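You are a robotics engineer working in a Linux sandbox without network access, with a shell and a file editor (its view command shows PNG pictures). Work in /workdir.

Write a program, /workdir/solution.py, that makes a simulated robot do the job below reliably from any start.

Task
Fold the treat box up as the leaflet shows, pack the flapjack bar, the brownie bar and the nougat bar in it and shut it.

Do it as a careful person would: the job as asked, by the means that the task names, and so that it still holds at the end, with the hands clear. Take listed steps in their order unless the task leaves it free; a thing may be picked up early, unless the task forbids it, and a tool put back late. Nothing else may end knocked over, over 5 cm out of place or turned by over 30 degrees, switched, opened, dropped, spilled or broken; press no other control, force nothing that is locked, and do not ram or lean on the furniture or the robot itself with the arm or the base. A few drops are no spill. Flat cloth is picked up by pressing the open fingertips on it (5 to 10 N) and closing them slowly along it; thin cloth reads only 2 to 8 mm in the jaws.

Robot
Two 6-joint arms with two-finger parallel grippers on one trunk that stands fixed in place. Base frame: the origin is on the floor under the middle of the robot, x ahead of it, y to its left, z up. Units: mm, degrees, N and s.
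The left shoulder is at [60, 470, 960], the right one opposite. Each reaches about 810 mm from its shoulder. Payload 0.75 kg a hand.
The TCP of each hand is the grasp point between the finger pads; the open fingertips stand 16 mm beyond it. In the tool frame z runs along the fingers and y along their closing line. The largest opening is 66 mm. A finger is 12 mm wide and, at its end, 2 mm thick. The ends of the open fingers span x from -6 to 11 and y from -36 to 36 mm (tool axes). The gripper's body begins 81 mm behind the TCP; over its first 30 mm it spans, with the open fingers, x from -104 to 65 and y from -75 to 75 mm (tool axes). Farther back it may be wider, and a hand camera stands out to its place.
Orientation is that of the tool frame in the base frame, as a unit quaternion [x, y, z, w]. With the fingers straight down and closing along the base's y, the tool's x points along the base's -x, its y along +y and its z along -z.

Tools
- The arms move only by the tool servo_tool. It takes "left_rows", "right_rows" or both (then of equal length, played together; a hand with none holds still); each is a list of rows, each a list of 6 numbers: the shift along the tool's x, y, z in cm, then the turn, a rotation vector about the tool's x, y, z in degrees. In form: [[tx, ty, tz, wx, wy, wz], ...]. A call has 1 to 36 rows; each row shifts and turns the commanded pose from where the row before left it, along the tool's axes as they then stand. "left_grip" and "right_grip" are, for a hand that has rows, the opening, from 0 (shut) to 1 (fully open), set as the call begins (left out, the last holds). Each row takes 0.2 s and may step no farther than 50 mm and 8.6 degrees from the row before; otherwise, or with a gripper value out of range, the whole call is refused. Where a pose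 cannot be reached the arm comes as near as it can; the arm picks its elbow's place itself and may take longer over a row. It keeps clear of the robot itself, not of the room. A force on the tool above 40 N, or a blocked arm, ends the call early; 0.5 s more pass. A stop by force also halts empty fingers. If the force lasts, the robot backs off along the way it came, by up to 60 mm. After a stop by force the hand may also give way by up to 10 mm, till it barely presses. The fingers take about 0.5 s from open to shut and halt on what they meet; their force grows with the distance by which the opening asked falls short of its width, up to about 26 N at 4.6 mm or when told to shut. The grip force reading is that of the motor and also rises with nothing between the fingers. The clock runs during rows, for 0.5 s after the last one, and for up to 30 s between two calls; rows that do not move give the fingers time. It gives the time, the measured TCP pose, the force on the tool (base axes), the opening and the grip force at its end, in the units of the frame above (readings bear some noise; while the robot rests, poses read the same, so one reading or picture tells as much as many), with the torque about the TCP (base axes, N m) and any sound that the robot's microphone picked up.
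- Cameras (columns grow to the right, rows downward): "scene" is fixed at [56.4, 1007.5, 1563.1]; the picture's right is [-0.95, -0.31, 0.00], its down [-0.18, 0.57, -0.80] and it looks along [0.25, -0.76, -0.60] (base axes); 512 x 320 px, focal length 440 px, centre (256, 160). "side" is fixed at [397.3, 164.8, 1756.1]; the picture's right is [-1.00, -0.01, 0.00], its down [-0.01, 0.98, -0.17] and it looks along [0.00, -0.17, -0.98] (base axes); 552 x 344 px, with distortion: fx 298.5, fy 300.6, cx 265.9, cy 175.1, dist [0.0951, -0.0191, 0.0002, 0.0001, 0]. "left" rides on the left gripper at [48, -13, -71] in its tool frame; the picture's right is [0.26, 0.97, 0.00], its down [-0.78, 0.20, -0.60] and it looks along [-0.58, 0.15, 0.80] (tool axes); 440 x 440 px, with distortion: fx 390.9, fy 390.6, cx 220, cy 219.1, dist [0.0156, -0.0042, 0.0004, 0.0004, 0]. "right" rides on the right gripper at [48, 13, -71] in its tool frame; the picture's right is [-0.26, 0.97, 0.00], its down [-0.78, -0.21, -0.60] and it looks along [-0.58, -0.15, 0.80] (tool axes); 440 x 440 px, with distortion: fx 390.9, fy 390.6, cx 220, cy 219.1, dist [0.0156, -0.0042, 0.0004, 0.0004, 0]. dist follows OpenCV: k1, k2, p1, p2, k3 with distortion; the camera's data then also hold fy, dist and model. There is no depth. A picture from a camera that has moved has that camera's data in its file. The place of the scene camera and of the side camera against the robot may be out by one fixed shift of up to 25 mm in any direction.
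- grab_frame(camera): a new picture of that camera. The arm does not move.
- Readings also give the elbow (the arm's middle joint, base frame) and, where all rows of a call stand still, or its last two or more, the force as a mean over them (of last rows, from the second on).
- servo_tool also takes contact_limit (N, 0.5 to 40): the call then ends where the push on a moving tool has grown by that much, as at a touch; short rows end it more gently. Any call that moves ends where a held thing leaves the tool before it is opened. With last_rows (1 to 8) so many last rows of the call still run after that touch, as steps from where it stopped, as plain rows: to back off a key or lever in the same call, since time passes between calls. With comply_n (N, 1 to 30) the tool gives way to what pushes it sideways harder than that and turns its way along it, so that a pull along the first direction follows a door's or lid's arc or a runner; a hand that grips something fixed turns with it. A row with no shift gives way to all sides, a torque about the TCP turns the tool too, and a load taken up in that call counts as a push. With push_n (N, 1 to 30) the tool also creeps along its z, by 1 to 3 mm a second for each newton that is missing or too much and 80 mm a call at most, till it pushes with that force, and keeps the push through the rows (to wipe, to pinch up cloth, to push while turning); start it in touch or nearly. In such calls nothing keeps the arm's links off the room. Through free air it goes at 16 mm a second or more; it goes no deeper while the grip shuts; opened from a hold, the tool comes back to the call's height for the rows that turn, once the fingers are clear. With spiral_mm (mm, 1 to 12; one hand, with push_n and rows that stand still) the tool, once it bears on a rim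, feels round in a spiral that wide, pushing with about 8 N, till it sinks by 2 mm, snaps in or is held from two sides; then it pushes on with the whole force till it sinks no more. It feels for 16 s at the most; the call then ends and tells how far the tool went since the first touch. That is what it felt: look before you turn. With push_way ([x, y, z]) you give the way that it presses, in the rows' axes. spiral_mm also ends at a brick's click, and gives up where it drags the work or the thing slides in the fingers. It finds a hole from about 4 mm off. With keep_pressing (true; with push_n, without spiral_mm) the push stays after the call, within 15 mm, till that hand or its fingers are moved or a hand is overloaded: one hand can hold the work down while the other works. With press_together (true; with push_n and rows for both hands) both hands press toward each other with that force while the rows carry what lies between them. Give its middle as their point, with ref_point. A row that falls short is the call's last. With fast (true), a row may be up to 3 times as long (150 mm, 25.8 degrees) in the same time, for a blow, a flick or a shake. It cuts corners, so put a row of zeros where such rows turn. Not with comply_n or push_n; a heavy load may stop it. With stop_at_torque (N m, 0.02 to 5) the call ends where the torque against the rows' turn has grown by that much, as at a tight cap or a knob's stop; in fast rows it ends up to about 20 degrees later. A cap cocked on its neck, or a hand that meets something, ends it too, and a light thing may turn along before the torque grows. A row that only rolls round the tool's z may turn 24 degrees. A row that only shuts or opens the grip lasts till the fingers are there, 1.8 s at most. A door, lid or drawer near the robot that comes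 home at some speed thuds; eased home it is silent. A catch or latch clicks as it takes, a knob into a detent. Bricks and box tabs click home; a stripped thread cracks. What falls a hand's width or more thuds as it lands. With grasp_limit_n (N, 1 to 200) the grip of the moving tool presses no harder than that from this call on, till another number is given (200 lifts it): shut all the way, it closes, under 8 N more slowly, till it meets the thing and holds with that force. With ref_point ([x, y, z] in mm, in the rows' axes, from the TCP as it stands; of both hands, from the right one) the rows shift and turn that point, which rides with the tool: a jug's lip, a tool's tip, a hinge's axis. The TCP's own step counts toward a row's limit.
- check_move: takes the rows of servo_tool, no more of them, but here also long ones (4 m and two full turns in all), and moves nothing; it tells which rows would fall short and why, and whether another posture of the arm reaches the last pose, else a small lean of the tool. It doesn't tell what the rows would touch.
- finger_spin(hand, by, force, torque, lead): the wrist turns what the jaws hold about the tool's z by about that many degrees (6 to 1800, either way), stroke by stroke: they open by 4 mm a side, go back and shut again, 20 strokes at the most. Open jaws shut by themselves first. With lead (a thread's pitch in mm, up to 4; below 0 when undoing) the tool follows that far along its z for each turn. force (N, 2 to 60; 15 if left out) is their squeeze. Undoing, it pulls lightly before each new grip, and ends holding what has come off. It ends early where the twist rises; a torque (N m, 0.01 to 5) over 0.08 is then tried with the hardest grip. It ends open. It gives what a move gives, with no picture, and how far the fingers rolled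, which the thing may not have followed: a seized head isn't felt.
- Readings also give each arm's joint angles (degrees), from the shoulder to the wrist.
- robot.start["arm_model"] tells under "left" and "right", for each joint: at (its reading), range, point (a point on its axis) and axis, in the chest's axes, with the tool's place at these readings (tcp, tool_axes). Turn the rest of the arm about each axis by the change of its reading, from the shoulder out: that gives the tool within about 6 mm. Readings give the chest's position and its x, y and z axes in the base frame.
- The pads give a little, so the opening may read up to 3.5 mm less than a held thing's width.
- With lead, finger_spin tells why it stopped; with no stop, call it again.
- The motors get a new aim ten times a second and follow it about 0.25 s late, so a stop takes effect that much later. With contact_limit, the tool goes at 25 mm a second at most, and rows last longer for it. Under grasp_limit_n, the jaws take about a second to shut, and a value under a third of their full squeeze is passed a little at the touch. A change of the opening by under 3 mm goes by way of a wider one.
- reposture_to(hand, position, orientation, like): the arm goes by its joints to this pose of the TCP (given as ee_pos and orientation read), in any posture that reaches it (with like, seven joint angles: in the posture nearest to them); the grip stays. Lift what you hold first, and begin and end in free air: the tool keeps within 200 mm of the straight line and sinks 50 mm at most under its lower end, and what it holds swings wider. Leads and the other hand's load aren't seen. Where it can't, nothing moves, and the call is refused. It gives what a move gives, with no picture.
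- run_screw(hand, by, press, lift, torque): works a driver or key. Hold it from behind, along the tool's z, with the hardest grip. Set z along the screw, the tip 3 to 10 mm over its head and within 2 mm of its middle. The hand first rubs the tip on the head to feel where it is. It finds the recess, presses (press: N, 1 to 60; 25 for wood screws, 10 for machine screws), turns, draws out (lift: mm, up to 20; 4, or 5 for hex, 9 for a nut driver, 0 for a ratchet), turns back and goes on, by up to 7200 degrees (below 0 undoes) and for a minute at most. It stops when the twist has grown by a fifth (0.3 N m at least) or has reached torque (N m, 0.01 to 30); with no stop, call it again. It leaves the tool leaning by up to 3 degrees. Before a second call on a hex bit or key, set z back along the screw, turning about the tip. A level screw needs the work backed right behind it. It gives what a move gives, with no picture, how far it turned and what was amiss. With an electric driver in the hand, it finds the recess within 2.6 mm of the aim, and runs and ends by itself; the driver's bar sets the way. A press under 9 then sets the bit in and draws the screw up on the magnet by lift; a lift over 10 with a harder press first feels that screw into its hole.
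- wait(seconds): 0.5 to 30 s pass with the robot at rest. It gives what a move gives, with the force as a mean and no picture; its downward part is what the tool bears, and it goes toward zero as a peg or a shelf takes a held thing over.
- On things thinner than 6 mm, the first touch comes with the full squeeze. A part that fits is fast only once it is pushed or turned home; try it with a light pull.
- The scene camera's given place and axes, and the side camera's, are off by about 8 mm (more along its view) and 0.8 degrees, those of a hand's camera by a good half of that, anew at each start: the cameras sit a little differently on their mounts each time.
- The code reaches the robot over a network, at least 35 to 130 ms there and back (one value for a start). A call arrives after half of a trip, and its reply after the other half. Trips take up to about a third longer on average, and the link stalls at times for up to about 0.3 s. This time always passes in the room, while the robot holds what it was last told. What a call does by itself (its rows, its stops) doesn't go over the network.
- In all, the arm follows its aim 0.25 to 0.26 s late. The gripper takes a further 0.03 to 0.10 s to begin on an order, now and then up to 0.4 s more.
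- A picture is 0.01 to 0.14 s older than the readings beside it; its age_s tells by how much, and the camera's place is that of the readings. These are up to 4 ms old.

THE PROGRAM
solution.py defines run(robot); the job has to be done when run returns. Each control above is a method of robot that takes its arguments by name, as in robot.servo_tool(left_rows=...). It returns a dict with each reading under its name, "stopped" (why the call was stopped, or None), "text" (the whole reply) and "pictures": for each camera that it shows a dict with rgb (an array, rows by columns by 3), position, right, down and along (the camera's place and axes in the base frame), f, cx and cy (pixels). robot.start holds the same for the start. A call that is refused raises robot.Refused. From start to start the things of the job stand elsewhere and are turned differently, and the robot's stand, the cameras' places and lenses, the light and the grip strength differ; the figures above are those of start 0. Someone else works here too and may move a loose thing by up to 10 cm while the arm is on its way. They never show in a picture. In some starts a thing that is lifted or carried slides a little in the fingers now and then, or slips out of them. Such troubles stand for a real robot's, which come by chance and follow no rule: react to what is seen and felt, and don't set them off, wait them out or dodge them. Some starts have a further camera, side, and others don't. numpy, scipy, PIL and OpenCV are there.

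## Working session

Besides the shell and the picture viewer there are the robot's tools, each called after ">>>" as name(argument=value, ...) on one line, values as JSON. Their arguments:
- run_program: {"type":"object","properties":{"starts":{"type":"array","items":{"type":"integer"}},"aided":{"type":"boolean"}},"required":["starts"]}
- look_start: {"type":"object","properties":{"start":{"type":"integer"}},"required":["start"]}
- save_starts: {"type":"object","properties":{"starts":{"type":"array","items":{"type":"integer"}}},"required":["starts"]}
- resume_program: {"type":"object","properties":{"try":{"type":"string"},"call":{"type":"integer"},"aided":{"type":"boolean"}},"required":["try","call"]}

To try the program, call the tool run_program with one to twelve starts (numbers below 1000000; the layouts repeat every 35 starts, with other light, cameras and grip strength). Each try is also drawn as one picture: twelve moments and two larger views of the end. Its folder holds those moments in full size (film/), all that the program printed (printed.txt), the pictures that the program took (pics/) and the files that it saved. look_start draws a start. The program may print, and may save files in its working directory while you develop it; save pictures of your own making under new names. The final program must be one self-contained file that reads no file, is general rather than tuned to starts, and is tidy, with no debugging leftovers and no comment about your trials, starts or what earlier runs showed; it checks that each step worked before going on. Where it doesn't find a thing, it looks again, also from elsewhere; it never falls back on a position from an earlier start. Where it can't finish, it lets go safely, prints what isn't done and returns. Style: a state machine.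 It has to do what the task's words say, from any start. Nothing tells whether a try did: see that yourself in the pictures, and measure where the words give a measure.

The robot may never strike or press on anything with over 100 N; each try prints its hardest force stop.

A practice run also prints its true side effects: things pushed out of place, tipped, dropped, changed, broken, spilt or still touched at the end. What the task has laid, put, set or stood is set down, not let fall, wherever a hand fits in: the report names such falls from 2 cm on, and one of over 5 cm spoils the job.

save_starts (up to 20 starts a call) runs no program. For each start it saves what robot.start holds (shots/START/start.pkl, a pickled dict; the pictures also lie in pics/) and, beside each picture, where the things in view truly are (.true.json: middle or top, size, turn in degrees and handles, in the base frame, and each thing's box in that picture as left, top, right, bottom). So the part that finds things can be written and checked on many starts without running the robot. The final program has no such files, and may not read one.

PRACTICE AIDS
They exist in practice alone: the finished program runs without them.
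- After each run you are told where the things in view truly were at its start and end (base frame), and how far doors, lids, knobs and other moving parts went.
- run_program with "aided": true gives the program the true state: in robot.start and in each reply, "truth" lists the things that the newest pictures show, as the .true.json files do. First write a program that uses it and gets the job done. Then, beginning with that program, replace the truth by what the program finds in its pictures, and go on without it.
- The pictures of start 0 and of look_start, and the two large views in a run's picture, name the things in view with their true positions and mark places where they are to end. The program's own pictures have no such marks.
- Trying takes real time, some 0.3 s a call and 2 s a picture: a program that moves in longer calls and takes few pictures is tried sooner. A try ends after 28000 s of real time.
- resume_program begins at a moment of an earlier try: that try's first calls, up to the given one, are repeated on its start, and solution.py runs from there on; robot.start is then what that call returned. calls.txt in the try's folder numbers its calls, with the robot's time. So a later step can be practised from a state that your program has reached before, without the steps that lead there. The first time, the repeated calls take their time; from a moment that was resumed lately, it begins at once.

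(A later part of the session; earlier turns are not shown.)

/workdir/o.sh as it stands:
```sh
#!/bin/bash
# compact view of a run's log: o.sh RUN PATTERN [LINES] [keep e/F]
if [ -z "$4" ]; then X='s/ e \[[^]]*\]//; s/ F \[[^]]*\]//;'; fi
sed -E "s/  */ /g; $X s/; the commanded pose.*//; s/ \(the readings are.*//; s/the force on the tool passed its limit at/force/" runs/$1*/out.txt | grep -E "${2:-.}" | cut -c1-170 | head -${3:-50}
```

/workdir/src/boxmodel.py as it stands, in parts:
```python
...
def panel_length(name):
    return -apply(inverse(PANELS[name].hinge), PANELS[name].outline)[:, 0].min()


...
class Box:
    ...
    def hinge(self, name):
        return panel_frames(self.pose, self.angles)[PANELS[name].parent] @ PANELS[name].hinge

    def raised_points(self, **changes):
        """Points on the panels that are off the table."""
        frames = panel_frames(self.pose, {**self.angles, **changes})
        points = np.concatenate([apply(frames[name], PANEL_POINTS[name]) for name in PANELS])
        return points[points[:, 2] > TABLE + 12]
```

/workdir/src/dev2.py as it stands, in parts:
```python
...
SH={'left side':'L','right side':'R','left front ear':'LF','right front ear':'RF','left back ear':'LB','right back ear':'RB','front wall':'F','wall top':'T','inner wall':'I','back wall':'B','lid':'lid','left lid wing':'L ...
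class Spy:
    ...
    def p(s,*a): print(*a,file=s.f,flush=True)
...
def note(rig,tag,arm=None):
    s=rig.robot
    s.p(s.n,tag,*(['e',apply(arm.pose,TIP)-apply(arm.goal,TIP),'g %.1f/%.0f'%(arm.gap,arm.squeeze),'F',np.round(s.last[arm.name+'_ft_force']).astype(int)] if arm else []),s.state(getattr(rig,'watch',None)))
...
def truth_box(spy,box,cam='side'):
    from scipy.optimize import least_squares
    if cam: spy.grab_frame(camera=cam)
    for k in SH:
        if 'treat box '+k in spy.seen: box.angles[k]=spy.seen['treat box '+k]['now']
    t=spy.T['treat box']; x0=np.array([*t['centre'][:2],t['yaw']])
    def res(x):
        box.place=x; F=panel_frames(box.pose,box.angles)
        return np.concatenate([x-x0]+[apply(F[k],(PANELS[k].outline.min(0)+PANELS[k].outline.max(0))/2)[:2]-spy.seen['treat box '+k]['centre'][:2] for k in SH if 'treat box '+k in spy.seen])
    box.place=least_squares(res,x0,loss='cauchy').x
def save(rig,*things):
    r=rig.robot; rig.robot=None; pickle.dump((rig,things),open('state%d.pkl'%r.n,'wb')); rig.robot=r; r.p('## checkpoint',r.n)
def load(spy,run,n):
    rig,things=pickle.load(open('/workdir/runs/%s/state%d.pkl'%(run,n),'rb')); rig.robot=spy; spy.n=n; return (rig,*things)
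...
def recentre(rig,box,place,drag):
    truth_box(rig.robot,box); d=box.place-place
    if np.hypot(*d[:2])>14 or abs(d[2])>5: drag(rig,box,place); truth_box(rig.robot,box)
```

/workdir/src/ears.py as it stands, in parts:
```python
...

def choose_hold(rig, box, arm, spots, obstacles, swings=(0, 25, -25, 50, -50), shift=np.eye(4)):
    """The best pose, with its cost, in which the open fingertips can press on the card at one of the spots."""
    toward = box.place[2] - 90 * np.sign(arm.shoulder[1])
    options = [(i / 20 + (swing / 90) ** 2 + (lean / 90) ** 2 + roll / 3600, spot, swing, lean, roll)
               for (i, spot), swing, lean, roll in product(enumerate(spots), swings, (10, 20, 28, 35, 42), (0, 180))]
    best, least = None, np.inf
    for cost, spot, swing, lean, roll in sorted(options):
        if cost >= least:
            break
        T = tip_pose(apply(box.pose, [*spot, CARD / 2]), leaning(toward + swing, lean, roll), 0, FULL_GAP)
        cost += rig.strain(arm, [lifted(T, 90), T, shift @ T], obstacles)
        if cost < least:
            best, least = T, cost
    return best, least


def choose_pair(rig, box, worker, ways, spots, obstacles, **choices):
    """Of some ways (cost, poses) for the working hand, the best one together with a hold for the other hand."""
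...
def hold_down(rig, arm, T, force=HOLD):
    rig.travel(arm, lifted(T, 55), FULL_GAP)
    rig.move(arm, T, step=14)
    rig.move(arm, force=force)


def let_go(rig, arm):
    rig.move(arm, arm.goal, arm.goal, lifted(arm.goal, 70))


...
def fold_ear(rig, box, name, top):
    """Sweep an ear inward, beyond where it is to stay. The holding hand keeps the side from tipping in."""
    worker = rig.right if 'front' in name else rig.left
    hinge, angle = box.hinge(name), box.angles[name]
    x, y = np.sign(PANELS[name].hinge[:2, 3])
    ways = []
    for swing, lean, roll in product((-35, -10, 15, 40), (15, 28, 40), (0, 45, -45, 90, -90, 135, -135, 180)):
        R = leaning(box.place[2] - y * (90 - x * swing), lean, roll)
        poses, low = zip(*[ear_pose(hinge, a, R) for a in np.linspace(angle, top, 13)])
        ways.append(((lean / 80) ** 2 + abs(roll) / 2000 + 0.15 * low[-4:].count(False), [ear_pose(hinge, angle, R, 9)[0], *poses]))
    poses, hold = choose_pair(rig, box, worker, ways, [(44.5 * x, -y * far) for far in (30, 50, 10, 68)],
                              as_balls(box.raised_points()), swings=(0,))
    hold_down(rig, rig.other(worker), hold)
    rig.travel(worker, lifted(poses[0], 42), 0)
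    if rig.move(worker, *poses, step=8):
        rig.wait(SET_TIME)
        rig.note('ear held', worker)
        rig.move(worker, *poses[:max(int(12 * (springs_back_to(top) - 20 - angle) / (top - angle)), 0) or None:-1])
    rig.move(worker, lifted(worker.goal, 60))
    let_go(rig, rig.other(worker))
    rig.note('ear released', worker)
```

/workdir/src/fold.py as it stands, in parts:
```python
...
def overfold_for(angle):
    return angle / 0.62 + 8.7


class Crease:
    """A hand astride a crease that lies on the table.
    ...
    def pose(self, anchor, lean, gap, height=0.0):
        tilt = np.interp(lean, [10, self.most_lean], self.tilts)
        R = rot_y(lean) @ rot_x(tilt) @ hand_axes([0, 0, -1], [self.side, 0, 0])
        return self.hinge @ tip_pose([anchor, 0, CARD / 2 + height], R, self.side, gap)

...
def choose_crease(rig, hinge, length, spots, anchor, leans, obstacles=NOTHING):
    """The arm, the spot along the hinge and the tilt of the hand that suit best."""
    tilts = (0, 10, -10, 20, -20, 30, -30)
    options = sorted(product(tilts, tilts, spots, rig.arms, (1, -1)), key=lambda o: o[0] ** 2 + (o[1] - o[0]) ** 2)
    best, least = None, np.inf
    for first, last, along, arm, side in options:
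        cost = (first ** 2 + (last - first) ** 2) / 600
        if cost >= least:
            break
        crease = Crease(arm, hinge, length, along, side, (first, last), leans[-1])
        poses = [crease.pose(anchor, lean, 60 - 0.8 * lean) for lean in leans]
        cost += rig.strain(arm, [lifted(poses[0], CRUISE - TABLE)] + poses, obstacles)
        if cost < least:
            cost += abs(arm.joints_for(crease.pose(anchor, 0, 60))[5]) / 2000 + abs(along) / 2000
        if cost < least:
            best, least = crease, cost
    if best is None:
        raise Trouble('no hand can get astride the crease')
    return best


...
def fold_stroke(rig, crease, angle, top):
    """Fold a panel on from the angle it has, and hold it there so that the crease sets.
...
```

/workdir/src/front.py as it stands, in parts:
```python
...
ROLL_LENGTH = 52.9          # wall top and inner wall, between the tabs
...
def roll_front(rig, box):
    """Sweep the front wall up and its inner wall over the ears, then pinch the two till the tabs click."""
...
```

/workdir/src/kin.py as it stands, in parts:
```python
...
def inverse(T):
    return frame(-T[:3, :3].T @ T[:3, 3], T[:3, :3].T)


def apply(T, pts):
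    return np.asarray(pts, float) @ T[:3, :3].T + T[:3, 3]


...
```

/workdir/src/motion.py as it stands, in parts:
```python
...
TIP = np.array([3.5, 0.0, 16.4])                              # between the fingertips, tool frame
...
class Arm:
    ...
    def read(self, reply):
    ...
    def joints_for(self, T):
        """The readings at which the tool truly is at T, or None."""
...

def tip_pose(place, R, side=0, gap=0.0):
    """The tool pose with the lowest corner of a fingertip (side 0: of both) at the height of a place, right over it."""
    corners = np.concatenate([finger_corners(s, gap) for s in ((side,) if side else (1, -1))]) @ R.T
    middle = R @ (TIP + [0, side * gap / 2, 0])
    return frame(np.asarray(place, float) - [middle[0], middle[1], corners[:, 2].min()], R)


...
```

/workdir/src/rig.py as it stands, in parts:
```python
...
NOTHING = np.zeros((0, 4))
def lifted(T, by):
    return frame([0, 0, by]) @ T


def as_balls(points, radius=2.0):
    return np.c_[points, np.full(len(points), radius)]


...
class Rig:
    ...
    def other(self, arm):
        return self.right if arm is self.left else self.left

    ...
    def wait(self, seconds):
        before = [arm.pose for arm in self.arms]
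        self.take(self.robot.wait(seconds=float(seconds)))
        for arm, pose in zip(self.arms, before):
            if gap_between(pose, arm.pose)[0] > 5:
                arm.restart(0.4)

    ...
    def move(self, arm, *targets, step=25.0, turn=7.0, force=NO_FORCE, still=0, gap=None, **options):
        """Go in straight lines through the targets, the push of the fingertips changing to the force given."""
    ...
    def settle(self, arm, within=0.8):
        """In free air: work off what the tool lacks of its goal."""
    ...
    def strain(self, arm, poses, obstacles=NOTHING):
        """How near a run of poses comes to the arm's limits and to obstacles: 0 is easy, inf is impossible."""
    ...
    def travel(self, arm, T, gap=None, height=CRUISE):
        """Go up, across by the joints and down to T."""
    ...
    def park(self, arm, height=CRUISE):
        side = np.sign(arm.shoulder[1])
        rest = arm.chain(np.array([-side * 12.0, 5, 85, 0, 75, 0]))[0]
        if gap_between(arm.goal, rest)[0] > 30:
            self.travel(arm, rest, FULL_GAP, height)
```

```bash
cd /workdir; python3 - <<'EOF'
s=open('src/dev2.py').read()
s=s.replace("""    if cam: spy.grab_frame(camera=cam)
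""","""    if cam:
        old=spy.seen; spy.grab_frame(camera=cam); spy.seen={**old,**spy.seen}
        miss=[v for k,v in SH.items() if 'treat box '+k not in spy.seen]
        if miss: spy.p('   unseen',miss)
""")
open('src/dev2.py','w').write(s)
EOF
cat > solution.py <<'EOF'
import sys; sys.path.insert(0,'/workdir/src')
from front import *
from dev2 import *
def run(robot):
    spy=Spy(robot); rig,box=load(spy,'028_start27',34)
    P=np.array([410,62,0.])
    rig.watch=['front wall','wall top','inner wall']
    for k in range(3):
        recentre(rig,box,P,drag_box); a=box.angles['wall top']+box.angles['inner wall']
        if a>=33: break
        c=choose_crease(rig,box.hinge('wall top'),ROLL_LENGTH,(0,),10,(0,18,36))
        rig.park(rig.other(c.arm)); spy.p('==',c.arm.name,c.along,c.side,c.tilts,a)
        fold_stroke(rig,c,a,100)
    for name,spots,want in [('right side',(0,60,-60),87),('left side',(0,60,-60),87)]:
        rig.watch=[name]
        for k in range(5):
            recentre(rig,box,P,drag_box); a=box.angles[name]
            if a>=want-5: break
            c=choose_crease(rig,box.hinge(name),panel_length(name),spots,15 if a<40 else 30,(0,25,50))
            rig.park(rig.other(c.arm))
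            spy.p('==',name,c.arm.name,c.along,c.side,c.tilts)
            fold_stroke(rig,c,a,overfold_for(want)+5)
    rig.park(c.arm); save(rig,box); rig.watch=None
    for name in ('left back ear','right back ear','left front ear','right front ear'):
        truth_box(spy,box); t=time.time()
        fold_ear(rig,box,name,overfold_for(88)+(6 if 'back' in name else 0))
        for a in rig.arms: rig.park(a)
    truth_box(spy,box); save(rig,box)
    rig.watch=['front wall','wall top','inner wall','left side','right side','left front ear','right front ear']
    roll_front(rig,box)
    for a in rig.arms: rig.park(a)
    save(rig,box)
EOF
```

```text
(no output)
```

>>> resume_program(try="028_start27", call=34, aided=true)

```text
start 27: the program crashed; ended at 509 s after 221 calls; force stops 1, the hardest at 40 N; side effects: none; picture: runs/029_start27/film.png
truly, at the start (base frame, mm): treat box middle [447.0, 51.0, 741.0], turned 0.0 degrees; flapjack bar middle [320.0, -190.0, 750.0], turned -71.0 degrees; treat box inside top [447.0, 52.0, 743.0], turned 0.0 degrees; brownie bar middle [450.0, -221.0, 750.0], turned -124.0 degrees; nougat bar middle [565.0, -273.0, 749.0], turned -108.0 degrees; treat box left side middle [326.0, 51.0, 741.0], turned to 0.0 degrees (shut 90.0, open 0.0); treat box left front ear middle [325.0, -61.0, 741.0], turned to -0.0 degrees (shut 90.0, open 0.0); treat box front wall middle [446.0, -60.0, 741.0], turned to -0.0 degrees (shut 90.0, open 0.0); treat box wall top middle [446.0, -88.0, 741.0], turned to -0.0 degrees (shut 90.0, open 0.0); treat box left back ear middle [327.0, 161.0, 741.0], turned to 0.0 degrees (shut 90.0, open 0.0); treat box inner wall middle [446.0, -114.0, 741.0], turned to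 0.0 degrees (shut 90.0, open 0.0); treat box back wall middle [447.0, 161.0, 741.0], turned to -0.0 degrees (shut 90.0, open 0.0); treat box right side middle [567.0, 50.0, 741.0], turned to 0.0 degrees (shut 90.0, open 0.0); treat box right front ear middle [566.0, -63.0, 741.0], turned to -0.0 degrees (shut 90.0, open 0.0); treat box left lid wing middle [337.0, 271.0, 741.0], turned to 0.0 degrees (shut 90.0, open 0.0); treat box right back ear middle [568.0, 160.0, 741.0], turned to 0.0 degrees (shut 90.0, open 0.0)
truly, at the end (base frame, mm): treat box middle [436.0, 95.0, 741.0], turned 15.0 degrees; flapjack bar middle [320.0, -190.0, 750.0], turned -71.0 degrees; treat box inside top [436.0, 96.0, 743.0], turned 15.0 degrees; brownie bar middle [450.0, -221.0, 750.0], turned -124.0 degrees; nougat bar middle [565.0, -273.0, 749.0], turned -108.0 degrees; thumb screw middle [511.0, 473.0, 763.0], turned 86.0 degrees; thumb screw middle [451.0, 478.0, 763.0], turned 86.0 degrees; treat box right lid wing middle [484.0, 336.0, 742.0], turned to 0.2 degrees (shut 90.0, open 0.0); treat box right back ear middle [488.0, 196.0, 772.0], turned to 89.2 degrees (shut 90.0, open 0.0); treat box lid middle [379.0, 303.0, 741.0], turned to -0.0 degrees (shut 90.0, open 0.0); treat box lid flap middle [352.0, 400.0, 742.0], turned to 0.2 degrees (shut 90.0, open 0.0); parts pad middle [457.0, 553.0, 750.0], turned -94.0 degrees; camera cover middle [487.0, 580.0, 755.0], turned -94.0 degrees; treat box back wall middle [407.0, 201.0, 741.0], turned to 0.0 degrees (shut 90.0, open 0.0); face plate middle [384.0, 588.0, 761.0], turned -94.0 degrees; treat box left back ear middle [345.0, 158.0, 767.0], turned to 85.8 degrees (shut 90.0, open 0.0)
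truly, parts that move: treat box left side turns from 90 (shut) to 0 (open) degrees: 0 at the start, 0 to 147.1 on the way, 86.4 at the end; treat box left front ear turns from 90 (shut) to 0 (open) degrees: -0 at the start, -29.6 to 0.4 on the way, -4.6 at the end; treat box front wall turns from 90 (shut) to 0 (open) degrees: -0 at the start, -0.2 to 0.4 on the way, 0.2 at the end; treat box wall top turns from 90 (shut) to 0 (open) degrees: -0 at the start, -0 to 33 on the way, 14 at the end; treat box left back ear turns from 90 (shut) to 0 (open) degrees: 0 at the start, -29.6 to 147.1 on the way, 85.8 at the end; treat box inner wall turns from 90 (shut) to 0 (open) degrees: 0 at the start, -0.1 to 57.4 on the way, 29.3 at the end; treat box back wall turns from 90 (shut) to 0 (open) degrees: -0 at the start, -0.1 to 0.4 on the way, 0 at the end; treat box right side turns from 90 (shut) to 0 (open) degrees: 0 at the start, 0 to 143.1 on the way, 75.4 at the end
Traceback (most recent call last):
  File "solution.py", line 26, in run
    fold_ear(rig,box,name,overfold_for(88)+(6 if 'back' in name else 0))
    ~~~~~~~~^^^^^^^^^^^^^^^^^^^^^^^^^^^^^^^^^^^^^^^^^^^^^^^^^^^^^^^^^^^^
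  File "/workdir/src/ears.py", line 91, in fold_ear
    poses, hold = choose_pair(rig, box, worker, ways, [(44.5 * x, -y * far) for far in (30, 50, 10, 68)],
                  ~~~~~~~~~~~^^^^^^^^^^^^^^^^^^^^^^^^^^^^^^^^^^^^^^^^^^^^^^^^^^^^^^^^^^^^^^^^^^^^^^^^^^^^
  File "/workdir/src/ears.py", line 37, in choose_pair
    raise Trouble('the two hands find no room at the box')
motion.Trouble: the two hands find no room at the box
```

```bash
cd /workdir; ./o.sh 029 "released|==|##|!!|unseen|dragged" 50;  ./o.sh 029 "sweep|pinch|opened" 70 1
```

```text
 unseen ['L', 'R', 'LF', 'RF', 'LB', 'F', 'T', 'I']
== right 0 -1 (-20, -30) 0.3
50 released g 65.9/0 [415, 67] -2 F=-0 T=9 I=7
 unseen ['lid', 'LW', 'RW', 'flap']
== right 0 -1 (-20, -30) 16.2
65 released g 66.1/0 [415, 77] -2 F=-0 T=14 I=15
 unseen ['RB', 'lid', 'LW', 'RW', 'flap']
77 dragged [410, 64] -1 F=0 T=14 I=15
 unseen ['L', 'LB', 'RB']
== right 0 -1 (-20, -30) 28.7
95 released g 63.5/0 [410, 65] -1 F=-0 T=15 I=30
 unseen ['lid', 'LW', 'RW', 'flap']
== right side left -60 -1 (10, 10)
112 released g 66.1/0 [403, 64] -1 R=18
 unseen ['LF', 'LW', 'flap']
== right side left -60 -1 (10, 10)
126 released g 65.7/0 [393, 66] 0 R=41
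 unseen ['LF', 'LW', 'flap']
138 dragged [407, 63] -1 R=41
 unseen ['L', 'LB', 'RB']
== right side left -60 -1 (0, 0)
 !! 156 ['stopped in row 3 (left hand): the held thing left the tool
161 released g 54.2/0 [399, 62] 0 R=84
 unseen ['LF', 'LW', 'flap']
 unseen ['LF', 'LW', 'flap']
== left side left 60 1 (0, -10)
178 released g 66.1/0 [405, 61] 0 L=20
 unseen ['RF', 'RW', 'flap']
== left side left 60 1 (0, -10)
193 released g 65.7/0 [412, 63] -1 L=48
 unseen ['RF', 'RW', 'flap']
== left side left 60 1 (-10, -20)
214 released g 59.4/0 [415, 59] -1 L=86
 unseen ['RF', 'I', 'flap']
## checkpoint 217
 unseen ['L', 'R', 'LF', 'RF', 'LB', 'F', 'T', 'I']
227 ear released g 0.0/23 [413, 57] -1 L=78 R=83 LF=-12 RF=-5 LB=86 T=15 I=29
 unseen ['L', 'R', 'LF', 'RF', 'LB', 'F', 'T', 'I']
240 ear released g 0.0/23 [412, 55] -1 L=78 R=75 RF=-5 LB=86 RB=90 T=15 I=29
 unseen ['L', 'R', 'LF', 'RF', 'LB', 'F', 'T', 'I']
 !! 249 ['stopped in row 26 (right hand): force 40 N
251 ear released g 0.0/0 [436, 95] 15 L=86 R=75 LF=-5 RF=-5 LB=86 RB=89 T=14 I=29
 unseen ['L', 'R', 'LF', 'RF', 'F', 'T', 'I', 'LW']
```

```bash
cd /workdir; sed -n 240,254p runs/029_start27/calls.txt | cut -c1-220; ls runs/029_start27/film; grep -n "^ *!! 156" -B4 -A3 runs/029_start27/out.txt | cut -c1-400
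```

```text
240 467.4 s servo_tool
241 473.6 s servo_tool
242 474.4 s servo_tool
243 479.3 s servo_tool
244 479.4 s grab_frame
245 484.4 s servo_tool
246 485.8 s servo_tool
247 487.2 s servo_tool
248 490.9 s servo_tool
249 496.6 s servo_tool
250 497.8 s servo_tool
251 499.4 s servo_tool
252 500.2 s servo_tool
253 505.1 s servo_tool
254 508.5 s servo_tool
00_0s.png
01_23s.png
02_51s.png
03_78s.png
04_101s.png
05_139s.png
06_170s.png
07_214s.png
08_265s.png
09_334s.png
10_420s.png
11_509s.png
35-   unseen ['L', 'LB', 'RB']
36-== right side left -60 -1 (0, 0)
37-154 top 154 50 7.6 e [4.5 1.6 2. ] g 11.9/1 F [ 8 -1 26] [408, 63] 0 R=139
38-155 held e [4.4 2.  1.2] g 9.2/10 F [ 6 -2 25] [407, 64] 0 R=143
39:   !! 156 ['stopped in row 3 (left hand): the held thing left the tool; the commanded pose is now the measured one']
40-161 released e [-1.6 -0.6  2.3] g 54.2/0 F [ 8 -7 -4] [399, 62] 0 R=84
41-   unseen ['LF', 'LW', 'flap']
42-   unseen ['LF', 'LW', 'flap']
```

View /workdir/runs/029_start27/film.png

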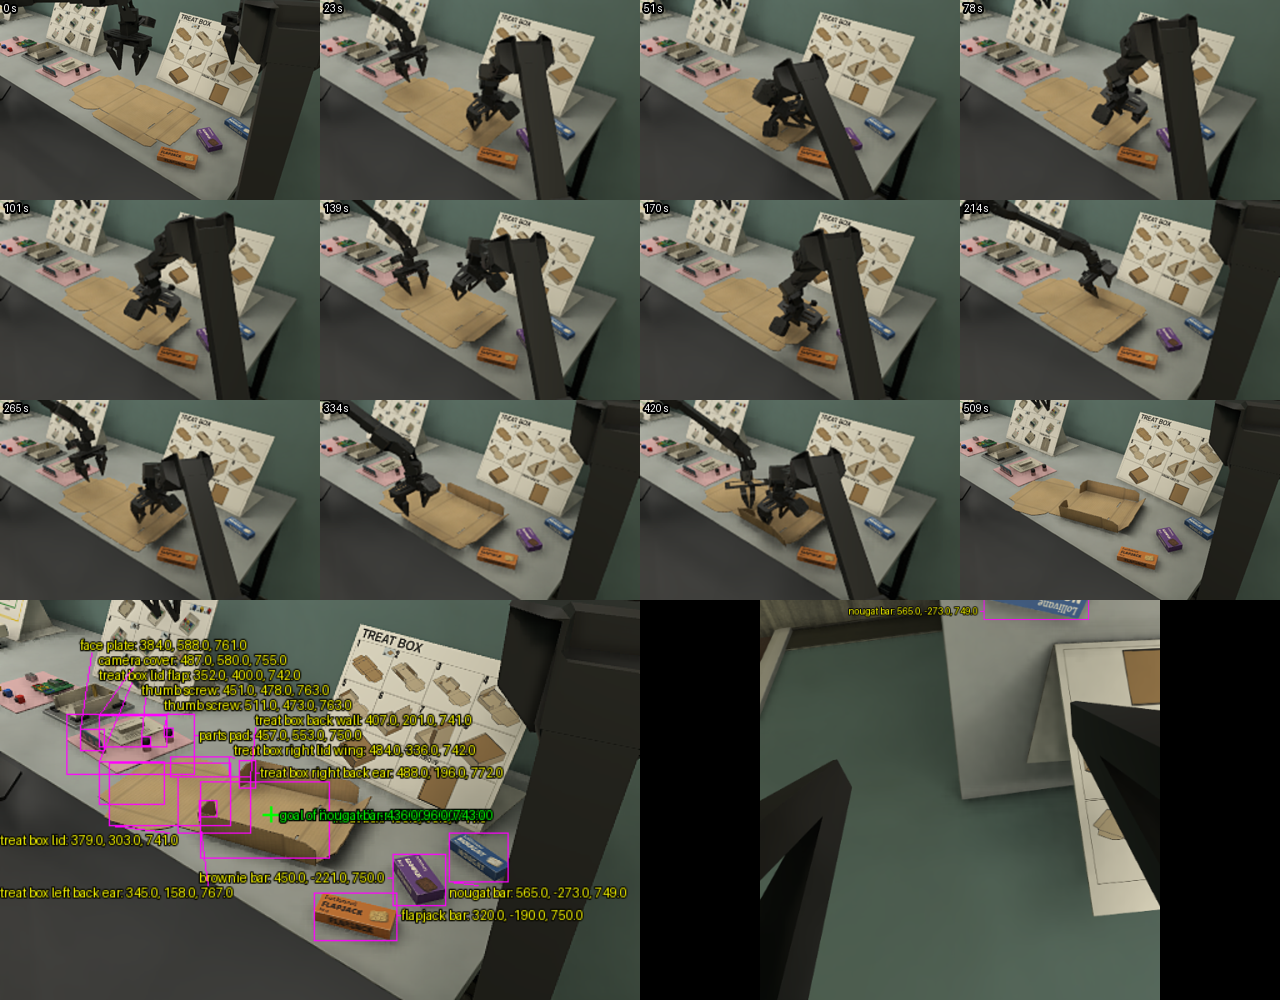

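```bash
cd /workdir; python3 - <<'EOF'
s=open('src/dev2.py').read()
s=s.replace("""        old=spy.seen; spy.grab_frame(camera=cam); spy.seen={**old,**spy.seen}
        miss=[v for k,v in SH.items() if 'treat box '+k not in spy.seen]
        if miss: spy.p('   unseen',miss)
""","""        spy.grab_frame(camera=cam)
""").replace("if 'treat box '+k in spy.seen: box.angles[k]=spy.seen['treat box '+k]['now']","if 'treat box '+k in spy.T: box.angles[k]=spy.T['treat box '+k]['now']")
open('src/dev2.py','w').write(s)
EOF
cat > solution.py <<'EOF'
import sys; sys.path.insert(0,'/workdir/src')
from front import *
from dev2 import *
def run(robot):
    spy=Spy(robot); rig,box=load(spy,'029_start27',217)
    P=np.array([410,62,0.]); rig.watch=None
    for name in ('left back ear','right back ear','left front ear','right front ear'):
        truth_box(spy,box); t=time.time()
        fold_ear(rig,box,name,overfold_for(88)+(6 if 'back' in name else 0))
        for a in rig.arms: rig.park(a)
    truth_box(spy,box); save(rig,box)
    rig.watch=['front wall','wall top','inner wall','left side','right side','left front ear','right front ear']
    roll_front(rig,box)
    for a in rig.arms: rig.park(a)
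    save(rig,box)
EOF
```

```text
(no output)
```

>>> resume_program(try="029_start27", call=217, aided=true)

```text
start 27: the program crashed; ended at 510 s after 38 calls; force stops 1, the hardest at 40 N; side effects: none; picture: runs/030_start27/film.png
truly, at the start (base frame, mm): treat box middle [447.0, 51.0, 741.0], turned 0.0 degrees; flapjack bar middle [320.0, -190.0, 750.0], turned -71.0 degrees; treat box inside top [447.0, 52.0, 743.0], turned 0.0 degrees; brownie bar middle [450.0, -221.0, 750.0], turned -124.0 degrees; nougat bar middle [565.0, -273.0, 749.0], turned -108.0 degrees; treat box left side middle [326.0, 51.0, 741.0], turned to 0.0 degrees (shut 90.0, open 0.0); treat box left front ear middle [325.0, -61.0, 741.0], turned to -0.0 degrees (shut 90.0, open 0.0); treat box front wall middle [446.0, -60.0, 741.0], turned to -0.0 degrees (shut 90.0, open 0.0); treat box wall top middle [446.0, -88.0, 741.0], turned to -0.0 degrees (shut 90.0, open 0.0); treat box left back ear middle [327.0, 161.0, 741.0], turned to 0.0 degrees (shut 90.0, open 0.0); treat box inner wall middle [446.0, -114.0, 741.0], turned to 0.0 degrees (shut 90.0, open 0.0); treat box back wall middle [447.0, 161.0, 741.0], turned to -0.0 degrees (shut 90.0, open 0.0); treat box right side middle [567.0, 50.0, 741.0], turned to 0.0 degrees (shut 90.0, open 0.0); treat box right front ear middle [566.0, -63.0, 741.0], turned to -0.0 degrees (shut 90.0, open 0.0); treat box left lid wing middle [337.0, 271.0, 741.0], turned to 0.0 degrees (shut 90.0, open 0.0); treat box right back ear middle [568.0, 160.0, 741.0], turned to 0.0 degrees (shut 90.0, open 0.0)
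truly, at the end (base frame, mm): treat box middle [437.0, 99.0, 741.0], turned 18.0 degrees; flapjack bar middle [320.0, -190.0, 750.0], turned -71.0 degrees; treat box inside top [436.0, 101.0, 743.0], turned 18.0 degrees; brownie bar middle [450.0, -221.0, 750.0], turned -124.0 degrees; nougat bar middle [565.0, -273.0, 749.0], turned -108.0 degrees; thumb screw middle [508.0, 474.0, 763.0], turned 85.0 degrees; thumb screw middle [449.0, 480.0, 763.0], turned 85.0 degrees; treat box right lid wing middle [474.0, 342.0, 742.0], turned to 0.2 degrees (shut 90.0, open 0.0); treat box right back ear middle [484.0, 202.0, 772.0], turned to 88.8 degrees (shut 90.0, open 0.0); treat box lid middle [370.0, 305.0, 741.0], turned to -0.0 degrees (shut 90.0, open 0.0); treat box lid flap middle [339.0, 401.0, 742.0], turned to 0.0 degrees (shut 90.0, open 0.0); parts pad middle [455.0, 554.0, 750.0], turned -95.0 degrees; camera cover middle [486.0, 581.0, 755.0], turned -95.0 degrees; treat box back wall middle [402.0, 204.0, 741.0], turned to 0.0 degrees (shut 90.0, open 0.0); face plate middle [383.0, 591.0, 761.0], turned -95.0 degrees; treat box right side middle [534.0, 131.0, 765.0], turned to 75.3 degrees (shut 90.0, open 0.0)
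truly, parts that move: treat box left side turns from 90 (shut) to 0 (open) degrees: 0 at the start, 0 to 147.1 on the way, 86.4 at the end; treat box left front ear turns from 90 (shut) to 0 (open) degrees: -0 at the start, -29.6 to 0.4 on the way, -4.4 at the end; treat box front wall turns from 90 (shut) to 0 (open) degrees: -0 at the start, -0.2 to 0.4 on the way, 0.2 at the end; treat box wall top turns from 90 (shut) to 0 (open) degrees: -0 at the start, -0 to 33 on the way, 14.2 at the end; treat box left back ear turns from 90 (shut) to 0 (open) degrees: 0 at the start, -29.6 to 147.4 on the way, 86 at the end; treat box inner wall turns from 90 (shut) to 0 (open) degrees: 0 at the start, 0 to 57.4 on the way, 29.3 at the end; treat box back wall turns from 90 (shut) to 0 (open) degrees: -0 at the start, -0.1 to 0.4 on the way, 0 at the end; treat box right side turns from 90 (shut) to 0 (open) degrees: 0 at the start, 0 to 143.1 on the way, 75.3 at the end
Traceback (most recent call last):
  File "solution.py", line 9, in run
    fold_ear(rig,box,name,overfold_for(88)+(6 if 'back' in name else 0))
    ~~~~~~~~^^^^^^^^^^^^^^^^^^^^^^^^^^^^^^^^^^^^^^^^^^^^^^^^^^^^^^^^^^^^
  File "/workdir/src/ears.py", line 91, in fold_ear
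    poses, hold = choose_pair(rig, box, worker, ways, [(44.5 * x, -y * far) for far in (30, 50, 10, 68)],
                  ~~~~~~~~~~~^^^^^^^^^^^^^^^^^^^^^^^^^^^^^^^^^^^^^^^^^^^^^^^^^^^^^^^^^^^^^^^^^^^^^^^^^^^^
  File "/workdir/src/ears.py", line 37, in choose_pair
    raise Trouble('the two hands find no room at the box')
motion.Trouble: the two hands find no room at the box
```

```bash
cd /workdir; ./o.sh 030 "released|==|##|!!|unseen|dragged" 50;  ./o.sh 030 "sweep|pinch|opened| held" 70 1
```

```text
227 ear released g 0.0/23 [413, 57] -1 L=78 R=83 LF=-12 RF=-5 LB=86 T=15 I=29
240 ear released g 0.0/23 [412, 55] -1 L=78 R=75 RF=-5 LB=86 RB=89 T=15 I=29
 !! 249 ['stopped in row 29 (right hand): force 40 N
251 ear released g 0.0/0 [437, 99] 18 L=86 R=75 LF=-4 RF=-5 LB=86 RB=89 T=14 I=29
224 ear held e [2.8 0.8 1.9] g 0.0/24 F [ 6 -3 -4] [414, 59] -1 L=78 R=83 LF=-12 RF=-5 LB=147 T=15 I=29
237 ear held e [ 0.5 -0.8 0.3] g 0.0/24 F [-6 5 1] [413, 57] -1 L=78 R=75 LF=-12 RF=-5 LB=86 RB=153 T=15 I=29
```

```bash
cd /workdir; python3 - <<'EOF'
s=open('src/motion.py').read()
s=s.replace('''def tip_pose(''','''def finger_room(T, gap, points):
    """How far the nearest of some points is from the fingers."""
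    x, y, z = apply(inverse(T), points).T
    back, out = TIP[2] - z, np.abs(y) - gap / 2
    return np.max([-back, back - 97, -1.3 - 0.38 * back - x, x - 8.4 - 0.3 * back,
                   0.096 * back - out, out - 2.5 - 0.42 * back], axis=0).min(initial=100)


def tip_pose(''')
open('src/motion.py','w').write(s)
s=open('src/fold.py').read()
s=s.replace("""        if cost < least:
            cost += abs(arm""","""        if cost < least:
            room = min(finger_room(T, 60 - 0.4 * lean, obstacles[:, :3]) for T, lean in zip(poses, leans))
            cost += max(2 - room / 5, 0) ** 2
            cost += abs(arm""").replace("60 - 0.8 * lean","60 - 0.4 * lean")
open('src/fold.py','w').write(s)
EOF
cat > solution.py <<'EOF'
import sys; sys.path.insert(0,'/workdir/src')
from front import *
from dev2 import *
def run(robot):
    spy=Spy(robot); rig,box=load(spy,'024_start27',410)
    P=np.array([410,62,0.])
    rig.watch=['front wall','wall top','inner wall','left side','right side','left front ear','right front ear']
    for k in range(4):
        recentre(rig,box,P,drag_box); a=box.angles['wall top']+box.angles['inner wall']
        if a>=33: break
        c=choose_crease(rig,box.hinge('wall top'),ROLL_LENGTH,(0,-12,-22),12,(0,18,36),as_balls(box.raised_points(**{'wall top':0,'inner wall':0})))
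        rig.park(rig.other(c.arm)); spy.p('==',c.arm.name,c.along,c.side,c.tilts)
        fold_stroke(rig,c,a,100)
    rig.park(c.arm); truth_box(spy,box); save(rig,box)
    roll_front(rig,box)
    for a in rig.arms: rig.park(a)
    save(rig,box)
EOF
```

```text
(no output)
```

>>> resume_program(try="024_start27", call=410, aided=true)

```text
start 27: the program ran to its end; ended at 979 s after 108 calls; force stops 1, the hardest at 41 N; side effects: none; picture: runs/031_start27/film.png
truly, at the start (base frame, mm): treat box middle [447.0, 51.0, 741.0], turned 0.0 degrees; flapjack bar middle [320.0, -190.0, 750.0], turned -71.0 degrees; treat box inside top [447.0, 52.0, 743.0], turned 0.0 degrees; brownie bar middle [450.0, -221.0, 750.0], turned -124.0 degrees; nougat bar middle [565.0, -273.0, 749.0], turned -108.0 degrees; treat box left side middle [326.0, 51.0, 741.0], turned to 0.0 degrees (shut 90.0, open 0.0); treat box left front ear middle [325.0, -61.0, 741.0], turned to -0.0 degrees (shut 90.0, open 0.0); treat box front wall middle [446.0, -60.0, 741.0], turned to -0.0 degrees (shut 90.0, open 0.0); treat box wall top middle [446.0, -88.0, 741.0], turned to -0.0 degrees (shut 90.0, open 0.0); treat box left back ear middle [327.0, 161.0, 741.0], turned to 0.0 degrees (shut 90.0, open 0.0); treat box inner wall middle [446.0, -114.0, 741.0], turned to 0.0 degrees (shut 90.0, open 0.0); treat box back wall middle [447.0, 161.0, 741.0], turned to -0.0 degrees (shut 90.0, open 0.0); treat box right side middle [567.0, 50.0, 741.0], turned to 0.0 degrees (shut 90.0, open 0.0); treat box right front ear middle [566.0, -63.0, 741.0], turned to -0.0 degrees (shut 90.0, open 0.0); treat box left lid wing middle [337.0, 271.0, 741.0], turned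 to 0.0 degrees (shut 90.0, open 0.0); treat box right back ear middle [568.0, 160.0, 741.0], turned to 0.0 degrees (shut 90.0, open 0.0)
truly, at the end (base frame, mm): treat box middle [414.0, 79.0, 742.0], turned 0.0 degrees; flapjack bar middle [317.0, -192.0, 750.0], turned -68.0 degrees; treat box inside top [414.0, 81.0, 743.0], turned 0.0 degrees; brownie bar middle [450.0, -221.0, 750.0], turned -124.0 degrees; nougat bar middle [565.0, -273.0, 749.0], turned -108.0 degrees; thumb screw middle [465.0, 465.0, 763.0], turned 90.0 degrees; thumb screw middle [525.0, 465.0, 763.0], turned 90.0 degrees; treat box lid flap middle [411.0, 375.0, 761.0], turned to 95.2 degrees (shut 90.0, open 0.0); treat box right lid wing middle [503.0, 299.0, 760.0], turned to 91.6 degrees (shut 90.0, open 0.0); treat box lid middle [412.0, 296.0, 741.0], turned to 0.0 degrees (shut 90.0, open 0.0); treat box left lid wing middle [320.0, 298.0, 760.0], turned to 91.1 degrees (shut 90.0, open 0.0); parts pad middle [465.0, 540.0, 750.0], turned -90.0 degrees; treat box right back ear middle [488.0, 169.0, 770.0], turned to 77.2 degrees (shut 90.0, open 0.0); camera cover middle [493.0, 570.0, 755.0], turned -90.0 degrees; face plate middle [390.0, 570.0, 761.0], turned -90.0 degrees; treat box back wall middle [413.0, 190.0, 741.0], turned to -0.0 degrees (shut 90.0, open 0.0)
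truly, parts that move: treat box left side turns from 90 (shut) to 0 (open) degrees: 0 at the start, 0 to 145 on the way, 80.2 at the end; treat box left front ear turns from 90 (shut) to 0 (open) degrees: -0 at the start, -25.3 to 149.2 on the way, 87 at the end; treat box front wall turns from 90 (shut) to 0 (open) degrees: -0 at the start, -0.2 to 94.1 on the way, 70.6 at the end; treat box wall top turns from 90 (shut) to 0 (open) degrees: -0 at the start, -0 to 31.1 on the way, 17.3 at the end; treat box left back ear turns from 90 (shut) to 0 (open) degrees: 0 at the start, -25.3 to 149.1 on the way, 78.4 at the end; treat box inner wall turns from 90 (shut) to 0 (open) degrees: 0 at the start, -0.1 to 78.2 on the way, 48.9 at the end; treat box back wall turns from 90 (shut) to 0 (open) degrees: -0 at the start, -1.2 to 0.4 on the way, -0 at the end; treat box right side turns from 90 (shut) to 0 (open) degrees: 0 at the start, 0 to 142.9 on the way, 80.2 at the end
```

```bash
cd /workdir; ./o.sh 031 "." 60 1
```

```text
== right 0 -1 (-10, -20)
420 shut 61.5 lean -2.3 e [ 0. -3.1 -1.2] g 58.0/14 F [-4 -7 29] [412, 57] 1 L=77 R=74 LF=87 RF=89 F=-0 T=1 I=-0
421 top 44 35 57.9 e [ 7.3 -1. -4. ] g 49.0/0 F [-1 -6 21] [407, 63] 4 L=81 R=74 LF=89 RF=89 F=-0 T=3 I=3
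422 held e [ 7.9 -1.1 -4. ] g 49.0/0 F [ 1 -3 20] [406, 63] 4 L=81 R=74 LF=89 RF=89 F=-0 T=3 I=3
426 released e [ 0.2 -1.6 -0.1] g 66.1/0 F [ 6 7 -3] [397, 68] 4 L=81 R=74 LF=87 RF=89 F=-0 T=3 I=3
438 dragged [410, 60] 0 LF=87 RF=89 F=0 T=3 I=3
== right -12 -1 (-10, -20)
449 shut 61.4 lean -0.1 e [-1. -1.2 -1.7] g 61.7/6 F [-4 -6 21] [410, 59] 0 L=81 R=74 LF=87 RF=89 F=-0 T=3 I=4
450 top 46 35 57.6 e [-0.9 -0.3 -1.8] g 57.1/5 F [ -8 -11 25] [410, 59] 0 L=81 R=74 LF=87 RF=89 F=-0 T=22 I=30
451 held e [-0.4 0.1 -1.5] g 57.1/4 F [-4 -7 24] [410, 60] 0 L=81 R=74 LF=87 RF=89 F=-0 T=22 I=30
455 released e [ 4.3 -3.8 3.3] g 65.9/0 F [ 6 7 -3] [410, 69] 0 L=81 R=74 LF=87 RF=89 F=-0 T=8 I=13
== right -22 -1 (-20, -30)
464 shut 60.5 lean -0.2 e [-2.5 2.2 -1.2] g 64.3/6 F [-3 -7 24] [411, 71] 1 L=81 R=74 LF=87 RF=89 F=-0 T=7 I=12
465 top 65 36 53.7 e [-1.5 3.9 -1.9] g 51.7/4 F [ -5 -10 26] [411, 71] 1 L=81 R=74 LF=86 RF=89 F=-0 T=20 I=52
466 held e [-1.2 3.7 -1.9] g 50.8/6 F [-5 -9 25] [411, 72] 1 L=81 R=74 LF=85 RF=89 F=-0 T=16 I=57
470 released e [-0.3 5.2 -2.2] g 65.9/0 F [ 6 8 -4] [408, 77] 1 L=81 R=74 LF=81 RF=89 F=-0 T=9 I=30
482 dragged [409, 64] 0 L=81 LF=70 RF=72 F=0 T=9 I=30
## checkpoint 486
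495 sweep e [-0.2 0.1 -0.6] g 41.9/0 F [0 0 4] [410, 64] 0 L=82 R=76 LF=70 RF=72 F=0 T=9 I=30
496 sweep e [ 5.6 -14.9 0.5] g 40.5/0 F [-13 -18 11] [413, 66] 0 L=82 R=76 LF=70 RF=72 F=-0 T=7 I=32
497 sweep e [ 7.2 -4.3 6.7] g 41.6/0 F [-3 -6 0] [414, 67] 0 L=82 R=76 LF=70 RF=72 F=2 T=20 I=58
498 sweep e [ 6.8 -5.8 2.1] g 41.6/0 F [-2 -5 -2] [414, 67] 0 L=82 R=76 LF=70 RF=72 F=10 T=21 I=60
499 sweep e [ 6.5 -7. -1.3] g 41.4/0 F [ -6 -11 2] [414, 67] 0 L=82 R=76 LF=70 RF=72 F=17 T=22 I=64
500 sweep e [ 6.6 -6.7 -0.3] g 41.6/0 F [-7 -9 3] [414, 67] 0 L=81 R=76 LF=70 RF=72 F=29 T=22 I=67
501 sweep e [ 6.4 -5.2 0.6] g 41.6/0 F [ -8 -10 3] [414, 67] 0 L=80 R=76 LF=76 RF=72 F=42 T=22 I=68
502 sweep e [ 6.1 -3.8 2.4] g 41.8/0 F [ -7 -10 2] [414, 67] 0 L=80 R=76 LF=81 RF=79 F=56 T=22 I=68
503 sweep e [ 5.6 -0.7 3.8] g 41.9/0 F [-6 -9 4] [414, 67] 0 L=80 R=76 LF=85 RF=84 F=72 T=21 I=68
504 sweep e [ 5.8 2.7 10.7] g 42.1/1 F [-6 -9 7] [414, 67] 0 L=80 R=76 LF=89 RF=93 F=88 T=17 I=60
506 pinch 39.3 e [ 6.3 4.3 18.4] g 39.4/1 F [ -9 -11 15] [414, 67] 0 L=80 R=77 LF=103 RF=99 F=92 T=16 I=60
507 pinch 34.1 e [ 6.1 5.5 23. ] g 35.5/3 F [-10 -15 18] [414, 67] 0 L=80 R=78 LF=104 RF=100 F=92 T=16 I=68
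508 pinch 27.3 e [ 6.2 7.2 27.2] g 31.7/14 F [-10 -13 19] [414, 67] 0 L=80 R=78 LF=104 RF=100 F=92 T=14 I=75
509 pinch 20.2 e [ 6.4 9.9 31. ] g 28.8/25 F [-11 -14 20] [414, 67] 0 L=80 R=79 LF=103 RF=100 F=92 T=14 I=78
510 pinch 14.1 e [ 9.1 9.4 34.5] g 18.5/12 F [-11 -14 22] [414, 67] 0 L=80 R=80 LF=104 RF=102 F=92 T=20 I=72
511 pinch 8.0 e [ 9.3 9.5 36.1] g 12.1/30 F [-11 -17 25] [414, 67] 0 L=80 R=80 LF=104 RF=103 F=92 T=23 I=70
512 held e [10.1 9.2 36.7] g 0.0/23 F [-10 -13 24] [414, 67] 0 L=80 R=80 LF=118 RF=121 F=94 T=31 I=57
514 opened e [10.7 16.5 37.4] g 29.9/0 F [ 6 7 22] [414, 67] 0 L=80 R=80 LF=90 RF=90 F=87 T=31 I=62
516 front released e [4.3 1.9 4.3] g 29.9/0 F [ 0 -1 -3] [414, 69] 1 L=80 R=80 LF=87 RF=89 F=74 T=18 I=49
## checkpoint 518
```

```bash
cd /workdir; cat > t9.py <<'EOF'
import sys; sys.path.insert(0,'/workdir/src')
from front import *
from dev2 import *
rig,(box,)=pickle.load(open('runs/024_start27/state410.pkl','rb'))
box.angles.update({'left side':77,'right side':74,'left front ear':87,'right front ear':89})
print(box.angles)
ob=as_balls(box.raised_points())
for side,al,tl in product((1,-1),(0,-12,-22),((-10,-20),(0,-20),(-20,-30))):
    c=Crease(rig.right,box.hinge('wall top'),ROLL_LENGTH,al,side,tl,36)
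    T=c.pose(9,35,52)
    q=rig.right.joints_for(T)
    print(side,al,tl,'%.1f'%finger_room(T,52,ob[:,:3]),None if q is None else '%.1f'%rig.room(rig.right,q,ob),'%.2f'%rig.strain(rig.right,[T],ob))
EOF
python3 t9.py; ls runs/031_start27/pics | tail
```

```text
{'front wall': 0.0, 'wall top': 0.4, 'inner wall': -0.1, 'back wall': 0.0, 'lid': -0.0, 'lid flap': 95.5, 'right side': 74, 'right front ear': 89, 'right back ear': 87.7, 'right lid wing': 91.7, 'left side': 77, 'left front ear': 87, 'left back ear': -8.3, 'left lid wing': 91.2}
1 0 (-10, -20) 0.2 4.7 0.77
1 0 (0, -20) 0.2 4.7 0.80
1 0 (-20, -30) -6.9 2.8 0.67
1 -12 (-10, -20) 7.7 3.2 1.22
1 -12 (0, -20) 8.2 3.5 1.23
1 -12 (-20, -30) -2.2 1.1 0.88
1 -22 (-10, -20) 13.3 5.4 1.38
1 -22 (0, -20) 13.1 5.8 inf
1 -22 (-20, -30) 1.1 -1.1 inf
-1 0 (-10, -20) -4.0 17.5 0.18
-1 0 (0, -20) -3.5 17.9 0.20
-1 0 (-20, -30) -6.9 13.6 0.01
-1 -12 (-10, -20) 1.7 16.0 0.40
-1 -12 (0, -20) 2.3 16.4 0.43
-1 -12 (-20, -30) -6.3 9.8 0.12
-1 -22 (-10, -20) 9.9 15.1 0.68
-1 -22 (0, -20) 10.5 15.3 0.73
-1 -22 (-20, -30) -0.9 7.6 0.28
527_side.json
527_side.png
539_side.json
539_side.png
542_side.json
542_side.png
562_left.json
562_left.png
570_left.json
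570_left.png
```

```bash
cd /workdir; python3 - <<'EOF'
s=open('src/ears.py').read()
s=s.replace("swings=(0, 25, -25, 50, -50), shift=np.eye(4)):","swings=(0, 25, -25, 50, -50), shift=np.eye(4), clear=10.0):")
s=s.replace("""        cost += rig.strain(arm, [lifted(T, 90), T, shift @ T], obstacles)
""","""        cost += rig.strain(arm, [lifted(T, 90), T, shift @ T], obstacles) + max(clear - finger_room(T, FULL_GAP, card), 0) ** 2 / 25
""").replace("""    toward = box.place[2] - 90 * np.sign(arm.shoulder[1])
""","""    toward, card = box.place[2] - 90 * np.sign(arm.shoulder[1]), box.raised_points()
""").replace("as_balls(box.raised_points()), swings=(0,))","as_balls(box.raised_points()), swings=(0,), clear=-20)")
open('src/ears.py','w').write(s)
s=open('src/fold.py').read()
s=s.replace("""            room = min(finger_room(T, 60 - 0.4 * lean, obstacles[:, :3]) for T, lean in zip(poses, leans))
            cost += max(2 - room / 5, 0) ** 2
""","").replace("60 - 0.4 * lean","60 - 0.8 * lean")
open('src/fold.py','w').write(s)
EOF
cat > src/front.py <<'EOF'
from ears import *

# ---------------------------------------------------------------- the front wall

def on_inner_wall(wall, bend, along):
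    """Distance inward from the front crease, and height, of a point on the inner wall's outer face."""
    turns = np.radians([wall, wall + bend / 2, wall + bend, wall + bend - 90])
    lengths = np.array([48.0, 6.8, along, CARD / 2])
    return -lengths @ np.cos(turns), lengths @ np.sin(turns) - CARD / 2


def roll_front(rig, box):
    """Sweep the front wall up and its inner wall over the ears, then pinch the two till the tabs click."""
    arm = rig.right
    rise = [(-112, -30, 0, -3)] + [(-far * np.cos(np.radians(a)) - 2, -30, 0, far * np.sin(np.radians(a)) - 3)
                                   for a, far in ((0, 88), (8, 87), (16, 85), (25, 82), (35, 79), (45, 77), (57, 77), (70, 78))]
    roll = [(inward, -25, 42, height) for inward, height in (on_inner_wall(*shape) for shape in (
        (75, 25, 24), (88, 45, 26), (90, 68, 28), (90, 91, 31)))]
    pinch = []
    for bend, lean in ((110, -21), (128, -15), (145, -8), (160, -2), (172, 2)):
        inward, height = on_inner_wall(90, bend, 31)
        pinch.append((inward, lean, (inward + CARD / 2) / np.cos(np.radians(lean)), height))
    pinch.append((7.3, 3, 8.0, 15))
    ways = []
    for side, tilt in product((1, -1), (0, 10, -10, 20, -20)):
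        crease = Crease(arm, box.hinge('front wall'), 0, 0, side, (tilt, tilt))
        ways.append(((tilt / 25) ** 2, [crease.pose(*stage) for stage in rise + roll + pinch]))
    poses, hold = choose_pair(rig, box, arm, ways, [(x, y) for y in (35, 50) for x in (0, -30, 30)], NOTHING)
    hold_down(rig, rig.left, hold, (0, 0, -28))
    rig.travel(arm, lifted(poses[0], 15), 0)
    rig.settle(arm)
    rig.move(arm, poses[0], force=(0, 0, -6), step=8)
    rig.note('down', arm)
    rig.move(arm, poses[1], force=(0, 0, -4), step=5)
    rig.note('pushed', arm)
    for T, stage in zip(poses[2:], (rise + roll)[2:]):
        rig.move(arm, T, step=8, gap=stage[2])
        rig.note('sweep', arm)
    rig.robot.grab_frame(camera='left')
    for T, stage in zip(poses[len(rise + roll):], pinch):
        rig.move(arm, T, step=5, gap=stage[2] if stage is not pinch[-1] else 0, grasp_limit_n=200, still=1)
        rig.note('pinch %.1f' % stage[2], arm)
    rig.wait(3)
    rig.note('held', arm)
    rig.robot.grab_frame(camera='left')
    rig.move(arm, gap=30, still=2)
    rig.note('opened', arm)
    rig.move(arm, lifted(arm.goal, 60))
    let_go(rig, rig.left)
    rig.note('front released', arm)
EOF
cat > solution.py <<'EOF'
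import sys; sys.path.insert(0,'/workdir/src')
from front import *
from dev2 import *
def run(robot):
    spy=Spy(robot); rig,box=load(spy,'024_start27',358)
    P=np.array([410,62,0.])
    for name,spots,want in [('right side',(0,60,-60),94),('left side',(0,60,-60),94)]:
        rig.watch=[name]
        for k in range(2):
            recentre(rig,box,P,drag_box); a=box.angles[name]
            if a>=want-3: break
            c=choose_crease(rig,box.hinge(name),panel_length(name),spots,38,(0,25,50))
            rig.park(rig.other(c.arm))
            spy.p('==',name,c.arm.name,c.along,c.side,c.tilts)
            fold_stroke(rig,c,a,overfold_for(want)+5)
    rig.park(c.arm); rig.watch=None
    for name in ('left back ear','right back ear','left front ear','right front ear'):
        truth_box(spy,box); t=time.time()
        fold_ear(rig,box,name,overfold_for(88)+(6 if 'back' in name else 0))
        for a in rig.arms: rig.park(a)
    truth_box(spy,box); save(rig,box)
    rig.watch=['front wall','wall top','inner wall','left side','right side','left front ear','right front ear']
    roll_front(rig,box)
    for a in rig.arms: rig.park(a)
    save(rig,box)
EOF
```

```text
(no output)
```

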